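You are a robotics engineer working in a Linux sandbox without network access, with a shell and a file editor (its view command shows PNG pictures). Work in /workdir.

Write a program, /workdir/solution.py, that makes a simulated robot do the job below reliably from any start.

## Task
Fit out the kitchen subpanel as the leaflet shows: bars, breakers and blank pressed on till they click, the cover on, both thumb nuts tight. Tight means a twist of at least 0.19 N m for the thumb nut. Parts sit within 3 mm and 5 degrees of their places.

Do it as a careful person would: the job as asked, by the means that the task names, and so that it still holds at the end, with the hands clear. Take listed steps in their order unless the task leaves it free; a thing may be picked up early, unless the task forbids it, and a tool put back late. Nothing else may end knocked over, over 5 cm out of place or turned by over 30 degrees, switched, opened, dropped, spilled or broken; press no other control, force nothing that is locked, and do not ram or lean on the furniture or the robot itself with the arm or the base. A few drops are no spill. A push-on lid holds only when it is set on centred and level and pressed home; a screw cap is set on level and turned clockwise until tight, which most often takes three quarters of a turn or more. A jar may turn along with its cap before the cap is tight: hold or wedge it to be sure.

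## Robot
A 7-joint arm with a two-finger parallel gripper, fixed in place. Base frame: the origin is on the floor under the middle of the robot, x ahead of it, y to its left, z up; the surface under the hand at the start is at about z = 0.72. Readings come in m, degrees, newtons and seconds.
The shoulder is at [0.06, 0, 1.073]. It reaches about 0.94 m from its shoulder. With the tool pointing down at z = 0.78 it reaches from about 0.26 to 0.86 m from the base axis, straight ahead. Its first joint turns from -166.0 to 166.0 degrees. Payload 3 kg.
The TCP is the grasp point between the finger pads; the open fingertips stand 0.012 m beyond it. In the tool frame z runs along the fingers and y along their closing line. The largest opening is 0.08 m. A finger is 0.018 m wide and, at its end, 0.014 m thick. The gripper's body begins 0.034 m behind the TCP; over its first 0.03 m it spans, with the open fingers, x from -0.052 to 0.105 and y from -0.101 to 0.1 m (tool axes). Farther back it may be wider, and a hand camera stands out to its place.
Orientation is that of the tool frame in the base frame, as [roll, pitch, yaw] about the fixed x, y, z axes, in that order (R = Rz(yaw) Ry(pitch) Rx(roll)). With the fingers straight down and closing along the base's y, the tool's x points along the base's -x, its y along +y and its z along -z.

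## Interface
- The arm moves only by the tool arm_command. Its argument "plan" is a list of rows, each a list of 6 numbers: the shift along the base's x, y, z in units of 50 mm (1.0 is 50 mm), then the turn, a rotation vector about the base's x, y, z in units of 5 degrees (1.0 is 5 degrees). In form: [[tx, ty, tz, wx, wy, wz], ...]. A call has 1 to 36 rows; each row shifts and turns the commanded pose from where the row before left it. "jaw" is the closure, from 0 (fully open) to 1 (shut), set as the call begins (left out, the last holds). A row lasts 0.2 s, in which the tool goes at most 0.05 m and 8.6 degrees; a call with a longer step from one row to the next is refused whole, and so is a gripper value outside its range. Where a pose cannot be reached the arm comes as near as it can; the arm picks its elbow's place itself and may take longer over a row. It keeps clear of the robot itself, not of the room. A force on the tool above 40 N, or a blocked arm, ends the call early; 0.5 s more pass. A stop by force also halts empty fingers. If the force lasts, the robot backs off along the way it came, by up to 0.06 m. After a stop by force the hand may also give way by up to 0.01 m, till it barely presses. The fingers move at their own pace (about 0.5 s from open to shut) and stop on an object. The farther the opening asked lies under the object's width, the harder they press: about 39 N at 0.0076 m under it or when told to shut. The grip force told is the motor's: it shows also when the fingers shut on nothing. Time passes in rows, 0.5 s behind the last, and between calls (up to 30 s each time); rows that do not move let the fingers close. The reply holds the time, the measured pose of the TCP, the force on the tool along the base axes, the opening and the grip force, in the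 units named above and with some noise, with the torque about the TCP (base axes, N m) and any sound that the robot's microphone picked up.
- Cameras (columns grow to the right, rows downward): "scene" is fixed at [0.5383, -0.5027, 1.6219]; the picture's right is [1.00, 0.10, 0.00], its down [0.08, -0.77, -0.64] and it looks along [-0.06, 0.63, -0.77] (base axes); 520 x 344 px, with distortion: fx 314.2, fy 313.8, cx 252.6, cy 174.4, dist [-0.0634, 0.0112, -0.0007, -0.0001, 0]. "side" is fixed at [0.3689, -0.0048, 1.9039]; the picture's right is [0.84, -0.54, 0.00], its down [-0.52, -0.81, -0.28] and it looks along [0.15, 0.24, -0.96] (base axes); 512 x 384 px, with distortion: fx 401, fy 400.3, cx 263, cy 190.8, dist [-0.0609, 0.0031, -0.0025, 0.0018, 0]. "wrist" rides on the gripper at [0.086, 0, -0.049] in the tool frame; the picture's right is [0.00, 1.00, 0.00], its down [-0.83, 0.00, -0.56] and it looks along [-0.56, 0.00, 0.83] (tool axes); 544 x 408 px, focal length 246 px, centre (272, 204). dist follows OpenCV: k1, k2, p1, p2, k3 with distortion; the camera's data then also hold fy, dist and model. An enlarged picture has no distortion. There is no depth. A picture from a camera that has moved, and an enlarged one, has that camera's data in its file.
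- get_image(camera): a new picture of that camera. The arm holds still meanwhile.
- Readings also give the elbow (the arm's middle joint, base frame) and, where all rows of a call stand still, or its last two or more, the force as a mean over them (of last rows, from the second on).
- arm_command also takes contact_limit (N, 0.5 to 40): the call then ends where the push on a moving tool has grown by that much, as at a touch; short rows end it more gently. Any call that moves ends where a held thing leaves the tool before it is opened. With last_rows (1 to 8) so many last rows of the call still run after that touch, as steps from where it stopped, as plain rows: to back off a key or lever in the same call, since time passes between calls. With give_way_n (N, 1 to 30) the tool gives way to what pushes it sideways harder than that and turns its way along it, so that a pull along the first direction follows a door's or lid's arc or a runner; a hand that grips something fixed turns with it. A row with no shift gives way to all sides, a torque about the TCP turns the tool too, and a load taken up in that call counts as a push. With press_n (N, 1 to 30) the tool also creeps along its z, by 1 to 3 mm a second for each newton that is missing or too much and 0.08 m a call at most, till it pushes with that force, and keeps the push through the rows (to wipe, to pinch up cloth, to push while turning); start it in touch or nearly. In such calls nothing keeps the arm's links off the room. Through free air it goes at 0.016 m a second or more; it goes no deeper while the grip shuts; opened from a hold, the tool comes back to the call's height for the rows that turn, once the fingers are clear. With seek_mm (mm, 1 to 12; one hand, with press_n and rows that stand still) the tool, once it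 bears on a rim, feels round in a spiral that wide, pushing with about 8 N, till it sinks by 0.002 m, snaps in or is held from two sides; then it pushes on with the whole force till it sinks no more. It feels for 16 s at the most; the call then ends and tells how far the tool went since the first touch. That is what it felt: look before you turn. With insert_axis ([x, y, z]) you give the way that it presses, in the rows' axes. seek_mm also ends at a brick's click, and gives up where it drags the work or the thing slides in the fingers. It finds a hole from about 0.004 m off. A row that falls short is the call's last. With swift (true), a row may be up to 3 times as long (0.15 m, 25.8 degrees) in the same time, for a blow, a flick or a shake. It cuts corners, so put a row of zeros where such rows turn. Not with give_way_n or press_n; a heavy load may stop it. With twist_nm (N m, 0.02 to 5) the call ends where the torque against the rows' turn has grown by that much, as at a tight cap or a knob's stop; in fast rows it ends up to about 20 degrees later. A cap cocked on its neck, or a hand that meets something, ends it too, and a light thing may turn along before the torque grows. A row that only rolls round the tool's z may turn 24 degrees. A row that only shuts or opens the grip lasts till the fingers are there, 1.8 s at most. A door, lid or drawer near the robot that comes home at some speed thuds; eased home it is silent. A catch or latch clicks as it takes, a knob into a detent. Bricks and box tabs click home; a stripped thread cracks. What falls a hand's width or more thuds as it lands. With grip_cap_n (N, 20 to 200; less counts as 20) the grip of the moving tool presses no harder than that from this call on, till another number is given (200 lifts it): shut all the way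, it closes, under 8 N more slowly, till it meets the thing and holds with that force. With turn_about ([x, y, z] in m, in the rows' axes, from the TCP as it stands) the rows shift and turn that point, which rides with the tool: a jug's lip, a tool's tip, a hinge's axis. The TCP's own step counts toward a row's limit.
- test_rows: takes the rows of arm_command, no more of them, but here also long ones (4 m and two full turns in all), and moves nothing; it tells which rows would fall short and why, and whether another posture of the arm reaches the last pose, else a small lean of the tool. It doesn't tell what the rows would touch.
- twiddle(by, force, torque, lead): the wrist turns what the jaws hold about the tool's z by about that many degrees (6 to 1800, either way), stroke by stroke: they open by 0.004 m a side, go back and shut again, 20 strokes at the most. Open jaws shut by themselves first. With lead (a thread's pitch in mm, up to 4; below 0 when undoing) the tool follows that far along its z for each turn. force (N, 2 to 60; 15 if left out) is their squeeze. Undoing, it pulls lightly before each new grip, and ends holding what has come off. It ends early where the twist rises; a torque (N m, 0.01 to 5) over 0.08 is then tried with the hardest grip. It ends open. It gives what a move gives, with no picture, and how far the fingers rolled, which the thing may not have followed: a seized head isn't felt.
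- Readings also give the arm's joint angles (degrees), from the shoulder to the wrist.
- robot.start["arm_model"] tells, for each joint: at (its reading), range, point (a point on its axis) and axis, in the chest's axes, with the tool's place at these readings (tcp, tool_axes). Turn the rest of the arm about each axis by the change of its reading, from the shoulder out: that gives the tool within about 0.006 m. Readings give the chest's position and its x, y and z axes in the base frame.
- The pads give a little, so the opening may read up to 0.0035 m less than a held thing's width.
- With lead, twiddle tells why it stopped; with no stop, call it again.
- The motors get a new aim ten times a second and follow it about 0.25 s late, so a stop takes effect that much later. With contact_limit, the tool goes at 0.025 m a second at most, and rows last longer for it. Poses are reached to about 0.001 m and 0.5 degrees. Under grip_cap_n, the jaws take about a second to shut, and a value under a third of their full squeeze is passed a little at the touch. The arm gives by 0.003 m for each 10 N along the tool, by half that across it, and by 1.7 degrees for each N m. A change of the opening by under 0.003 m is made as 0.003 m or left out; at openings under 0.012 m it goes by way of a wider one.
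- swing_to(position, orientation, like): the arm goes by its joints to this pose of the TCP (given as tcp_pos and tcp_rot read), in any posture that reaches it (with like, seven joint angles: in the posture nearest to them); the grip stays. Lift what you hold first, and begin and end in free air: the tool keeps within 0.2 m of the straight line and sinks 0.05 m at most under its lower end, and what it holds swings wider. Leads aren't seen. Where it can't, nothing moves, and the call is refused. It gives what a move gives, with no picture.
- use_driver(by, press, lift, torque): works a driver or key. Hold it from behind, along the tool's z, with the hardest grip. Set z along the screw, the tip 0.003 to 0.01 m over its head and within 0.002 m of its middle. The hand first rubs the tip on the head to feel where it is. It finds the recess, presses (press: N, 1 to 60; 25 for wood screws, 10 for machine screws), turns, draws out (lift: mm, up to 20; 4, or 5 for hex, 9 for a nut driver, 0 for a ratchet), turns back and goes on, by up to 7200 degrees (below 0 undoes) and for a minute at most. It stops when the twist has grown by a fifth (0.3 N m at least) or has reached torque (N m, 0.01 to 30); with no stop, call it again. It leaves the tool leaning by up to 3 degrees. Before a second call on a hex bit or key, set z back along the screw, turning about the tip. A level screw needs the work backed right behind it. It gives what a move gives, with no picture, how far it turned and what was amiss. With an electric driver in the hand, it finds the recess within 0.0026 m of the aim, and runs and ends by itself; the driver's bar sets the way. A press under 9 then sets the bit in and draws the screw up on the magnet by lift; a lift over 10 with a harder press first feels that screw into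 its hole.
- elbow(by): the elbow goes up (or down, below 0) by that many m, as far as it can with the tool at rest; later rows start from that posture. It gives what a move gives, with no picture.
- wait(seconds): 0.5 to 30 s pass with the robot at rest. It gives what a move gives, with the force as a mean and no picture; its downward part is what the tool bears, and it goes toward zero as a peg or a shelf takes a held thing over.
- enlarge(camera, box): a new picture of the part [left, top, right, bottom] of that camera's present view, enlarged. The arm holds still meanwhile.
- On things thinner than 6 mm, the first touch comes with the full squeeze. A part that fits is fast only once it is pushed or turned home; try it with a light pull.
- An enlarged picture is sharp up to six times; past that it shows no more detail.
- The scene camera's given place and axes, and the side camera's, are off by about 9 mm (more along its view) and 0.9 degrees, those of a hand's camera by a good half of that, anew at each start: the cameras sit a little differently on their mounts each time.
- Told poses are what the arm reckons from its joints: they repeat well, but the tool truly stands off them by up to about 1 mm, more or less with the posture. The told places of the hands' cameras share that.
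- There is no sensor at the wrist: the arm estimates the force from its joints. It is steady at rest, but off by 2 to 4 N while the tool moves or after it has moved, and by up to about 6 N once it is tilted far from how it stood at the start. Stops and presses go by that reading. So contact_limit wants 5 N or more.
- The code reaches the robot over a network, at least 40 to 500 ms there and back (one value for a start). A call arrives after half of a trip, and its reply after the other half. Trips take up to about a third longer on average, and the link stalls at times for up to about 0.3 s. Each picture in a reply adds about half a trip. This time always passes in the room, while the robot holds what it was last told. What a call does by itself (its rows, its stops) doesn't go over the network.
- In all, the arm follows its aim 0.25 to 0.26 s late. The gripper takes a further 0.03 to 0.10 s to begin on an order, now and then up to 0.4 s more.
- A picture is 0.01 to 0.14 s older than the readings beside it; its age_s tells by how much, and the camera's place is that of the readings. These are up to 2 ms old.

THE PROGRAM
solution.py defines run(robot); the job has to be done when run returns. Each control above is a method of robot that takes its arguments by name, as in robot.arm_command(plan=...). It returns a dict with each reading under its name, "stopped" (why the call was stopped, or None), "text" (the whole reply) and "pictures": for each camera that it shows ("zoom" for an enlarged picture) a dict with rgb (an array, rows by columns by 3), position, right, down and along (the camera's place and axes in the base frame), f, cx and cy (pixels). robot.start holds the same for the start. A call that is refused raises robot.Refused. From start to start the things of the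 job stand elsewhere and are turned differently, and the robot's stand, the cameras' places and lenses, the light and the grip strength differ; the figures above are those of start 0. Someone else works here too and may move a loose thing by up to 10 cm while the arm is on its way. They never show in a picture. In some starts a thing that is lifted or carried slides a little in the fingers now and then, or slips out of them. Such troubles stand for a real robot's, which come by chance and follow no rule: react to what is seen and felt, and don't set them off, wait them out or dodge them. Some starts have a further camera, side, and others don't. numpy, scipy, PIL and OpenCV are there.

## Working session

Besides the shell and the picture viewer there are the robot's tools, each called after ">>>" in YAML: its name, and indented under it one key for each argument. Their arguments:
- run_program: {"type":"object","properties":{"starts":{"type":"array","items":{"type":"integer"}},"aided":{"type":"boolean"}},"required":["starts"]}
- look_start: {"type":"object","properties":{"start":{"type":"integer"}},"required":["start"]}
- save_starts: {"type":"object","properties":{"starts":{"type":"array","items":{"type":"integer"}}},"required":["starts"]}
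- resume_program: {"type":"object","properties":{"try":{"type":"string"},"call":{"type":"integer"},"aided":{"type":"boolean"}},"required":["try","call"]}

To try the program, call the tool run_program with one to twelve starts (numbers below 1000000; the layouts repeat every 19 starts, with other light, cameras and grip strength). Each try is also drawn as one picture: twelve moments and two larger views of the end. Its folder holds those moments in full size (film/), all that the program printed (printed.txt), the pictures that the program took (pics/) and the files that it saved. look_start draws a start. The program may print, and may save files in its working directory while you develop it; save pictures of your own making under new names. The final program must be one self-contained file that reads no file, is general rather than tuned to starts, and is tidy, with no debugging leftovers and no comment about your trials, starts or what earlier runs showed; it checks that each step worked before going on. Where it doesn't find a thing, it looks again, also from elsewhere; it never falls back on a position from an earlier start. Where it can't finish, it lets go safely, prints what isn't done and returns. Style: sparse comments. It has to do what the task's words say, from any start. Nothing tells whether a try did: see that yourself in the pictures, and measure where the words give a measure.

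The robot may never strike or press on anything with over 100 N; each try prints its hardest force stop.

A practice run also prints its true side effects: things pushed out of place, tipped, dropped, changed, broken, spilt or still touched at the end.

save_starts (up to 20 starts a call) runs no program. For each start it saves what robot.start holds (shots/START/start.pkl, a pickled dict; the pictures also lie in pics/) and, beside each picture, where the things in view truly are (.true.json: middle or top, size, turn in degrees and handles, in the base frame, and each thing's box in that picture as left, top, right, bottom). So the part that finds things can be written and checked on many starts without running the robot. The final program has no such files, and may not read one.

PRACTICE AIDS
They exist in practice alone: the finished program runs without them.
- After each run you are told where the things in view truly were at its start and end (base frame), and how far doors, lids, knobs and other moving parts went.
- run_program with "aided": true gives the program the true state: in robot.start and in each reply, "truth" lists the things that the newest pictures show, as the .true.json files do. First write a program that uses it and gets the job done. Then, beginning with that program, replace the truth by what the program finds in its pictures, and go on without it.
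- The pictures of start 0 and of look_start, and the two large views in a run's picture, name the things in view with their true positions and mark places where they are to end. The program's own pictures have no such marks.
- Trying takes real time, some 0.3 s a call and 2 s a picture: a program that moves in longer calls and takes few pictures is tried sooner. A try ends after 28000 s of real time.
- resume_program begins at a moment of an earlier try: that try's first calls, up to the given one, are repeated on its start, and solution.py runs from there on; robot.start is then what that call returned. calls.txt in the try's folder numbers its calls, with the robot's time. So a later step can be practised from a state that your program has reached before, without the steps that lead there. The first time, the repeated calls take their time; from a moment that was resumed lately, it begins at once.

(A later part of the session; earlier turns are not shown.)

View /workdir/runs/061_start5012/film.png

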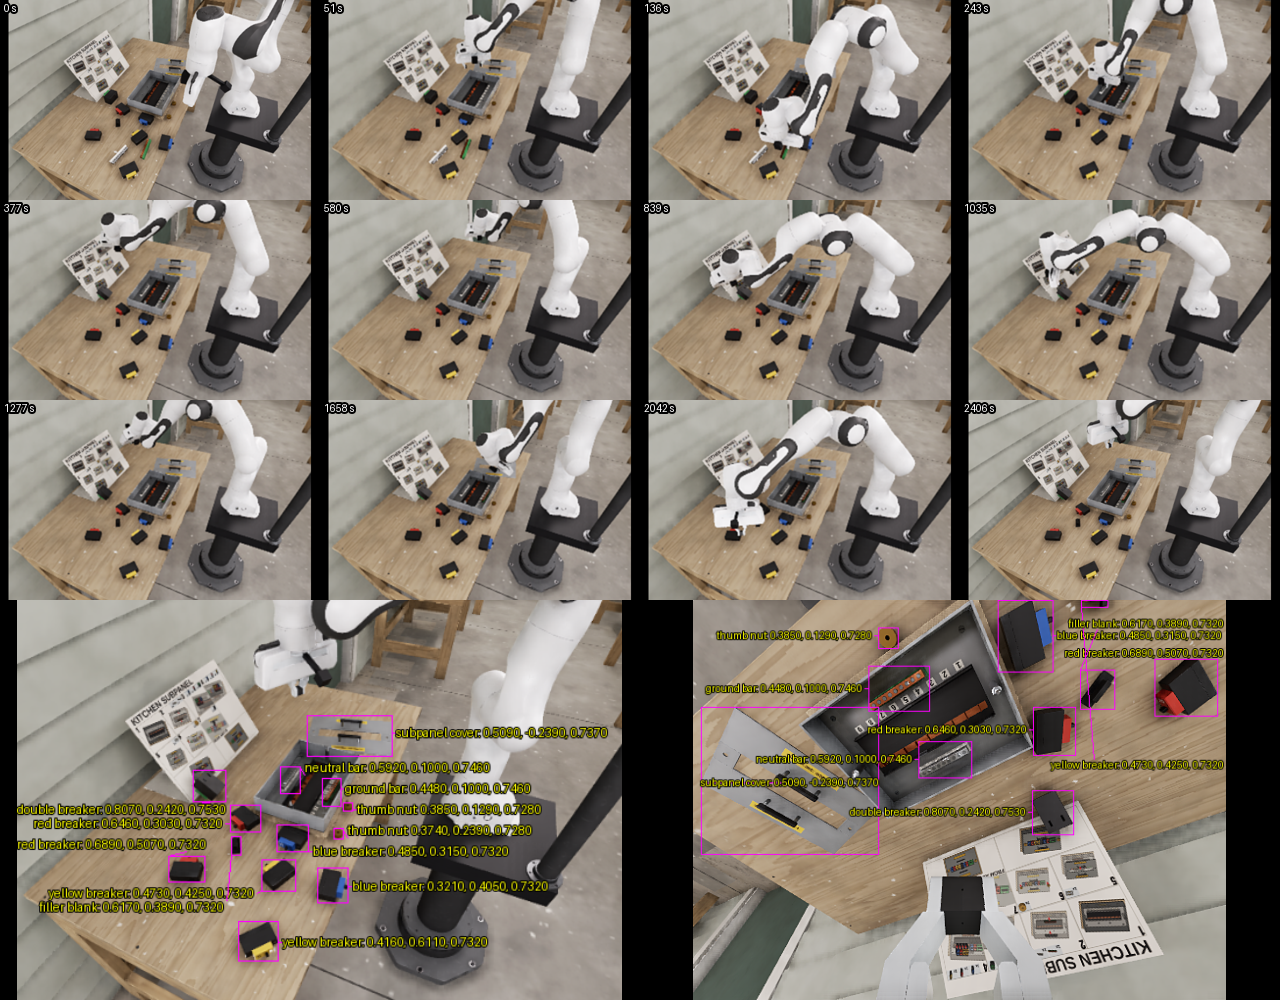

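```bash
cd /workdir; for d in runs/061_start50*; do echo $d $(stat -c '%y' $d/solution.py | cut -c12-19) $(ls -t --time-style=+%T -l $d/pics | sed -n '2p;$p' | awk '{print $6}') $(stat -c '%y' $d/film.png | cut -c12-19); done; stat -c '%y' src_v13; grep -n "def search" -A48 src/g_look.py; grep -h -c "not to be found" runs/0[3-6]*/printed.txt | sort -n | uniq -c; grep -l "not to be found" runs/0[4-6]*/printed.txt | while read f; do echo $f $(grep -c "not to be found" $f) $(tail -1 $f | cut -c1-40); done
```

```text
runs/061_start5001 06:22:59 00:00:00 00:00:00 00:00:00
runs/061_start5002 06:22:59 00:00:00 00:00:00 00:00:00
runs/061_start5003 06:23:12 00:00:00 00:00:00 00:00:00
runs/061_start5004 06:23:27 00:00:00 00:00:00 00:00:00
runs/061_start5005 06:23:15 00:00:00 00:00:00 00:00:00
runs/061_start5006 06:23:14 00:00:00 00:00:00 00:00:00
runs/061_start5007 06:23:27 00:00:00 00:00:00 00:00:00
runs/061_start5008 06:23:24 00:00:00 00:00:00 00:00:00
runs/061_start5009 06:23:01 00:00:00 00:00:00 00:00:00
runs/061_start5010 06:23:13 00:00:00 00:00:00 00:00:00
runs/061_start5011 06:23:01 00:00:00 00:00:00 00:00:00
runs/061_start5012 06:23:25 00:00:00 00:00:00 00:00:00
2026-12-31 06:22:39.105594343 +0000
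254:    def search(self, kind):
255-        """Looks for a part of this kind, and for any that has just gone missing: nearby, then all over the bench."""
256-        lost = bool(self.missed_at)
257-        while self.lacking() and self.missed_at:
258-            place, views = self.missed_at.pop(), []
259-            for distance in (0.3, 0.25):
260-                with contextlib.suppress(NoWay):
261-                    if self.lacking():
262-                        self.travel(self.vantage(place * [1, 1, 0] + (self.ground + 0.01) * EZ, distance, unlike=views))
263-                        views.append(self.view())
264-                        self.recheck(views[-1])
265-                        self.take_stock(views, 0.58)
266-            self.hunt(views, 2)
267-        self.missed_at = []
268-        for survey, least, tries in ((WIDE_SURVEY, 0.6, 2), (CLOSE_SURVEY, 0.52, 5)):
269-            if not self.loose(kind) or (lost and self.lacking()):
270-                views = self.survey(*survey)
271-                for view in views:
272-                    self.recheck(view)
273-                self.take_stock(views, least)
274-                self.hunt(views, tries)
275-        if not all([self.inspect(t) for t in self.things[:] if t.astray and not t.confirmed]):
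276-            self.search(kind)
277-        if not self.loose(kind):
278-            self.phantoms = []
279-            raise Trouble(f'the {kind.name} is not to be found')
280-
281-    def loose(self, kind):
282-        return [t for t in self.things if t.kind is kind and not t.fitted]
283-
284-    def inspect(self, thing):
285-        """A close look at a thing. Tells whether it is there; if not, it is forgotten."""
286-        if self.examine(thing) if thing.astray else self.measure(thing):
287-            return True
288-        self.forget(thing)
289-        self.phantoms.append((thing.kind, thing.centre))
290-        return False
291-
292-    def measure(self, thing):
293-        """Finds just where a part lies on the bench, and checks on its neighbours."""
294-        kind, close = thing.kind, []
295-        for least in (0.72, 0.62, 0.56):
296-            self.travel(self.vantage(thing.centre, 0.3 if kind is COVER else 0.2, thing, close))
297-            wide = self.view()
298-            self.recheck(wide, thing)
299-            others = self.bodies(thing)
300-            score, T = polish([wide], kind, thing.pose, others, self.ground)
301-            if score < 0.7:
302-                for _, U in seek([wide], kind, others, self.ground, 1,
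    175 0
      3 1
      1 2
      3 12
      2 16
runs/042_start2008/printed.txt 12 Giving up: the neutral bar is not to be
runs/042_start2009/printed.txt 2 The subpanel is fitted out.
runs/046_start3010/printed.txt 1 Trouble: the blue breaker is not to be f
runs/046_start3011/printed.txt 1 Trouble: the yellow breaker is not to be
runs/061_start5011/printed.txt 16 Giving up: the thumb nut is not to be fo
runs/061_start5012/printed.txt 16 Giving up: the double breaker is not to
```

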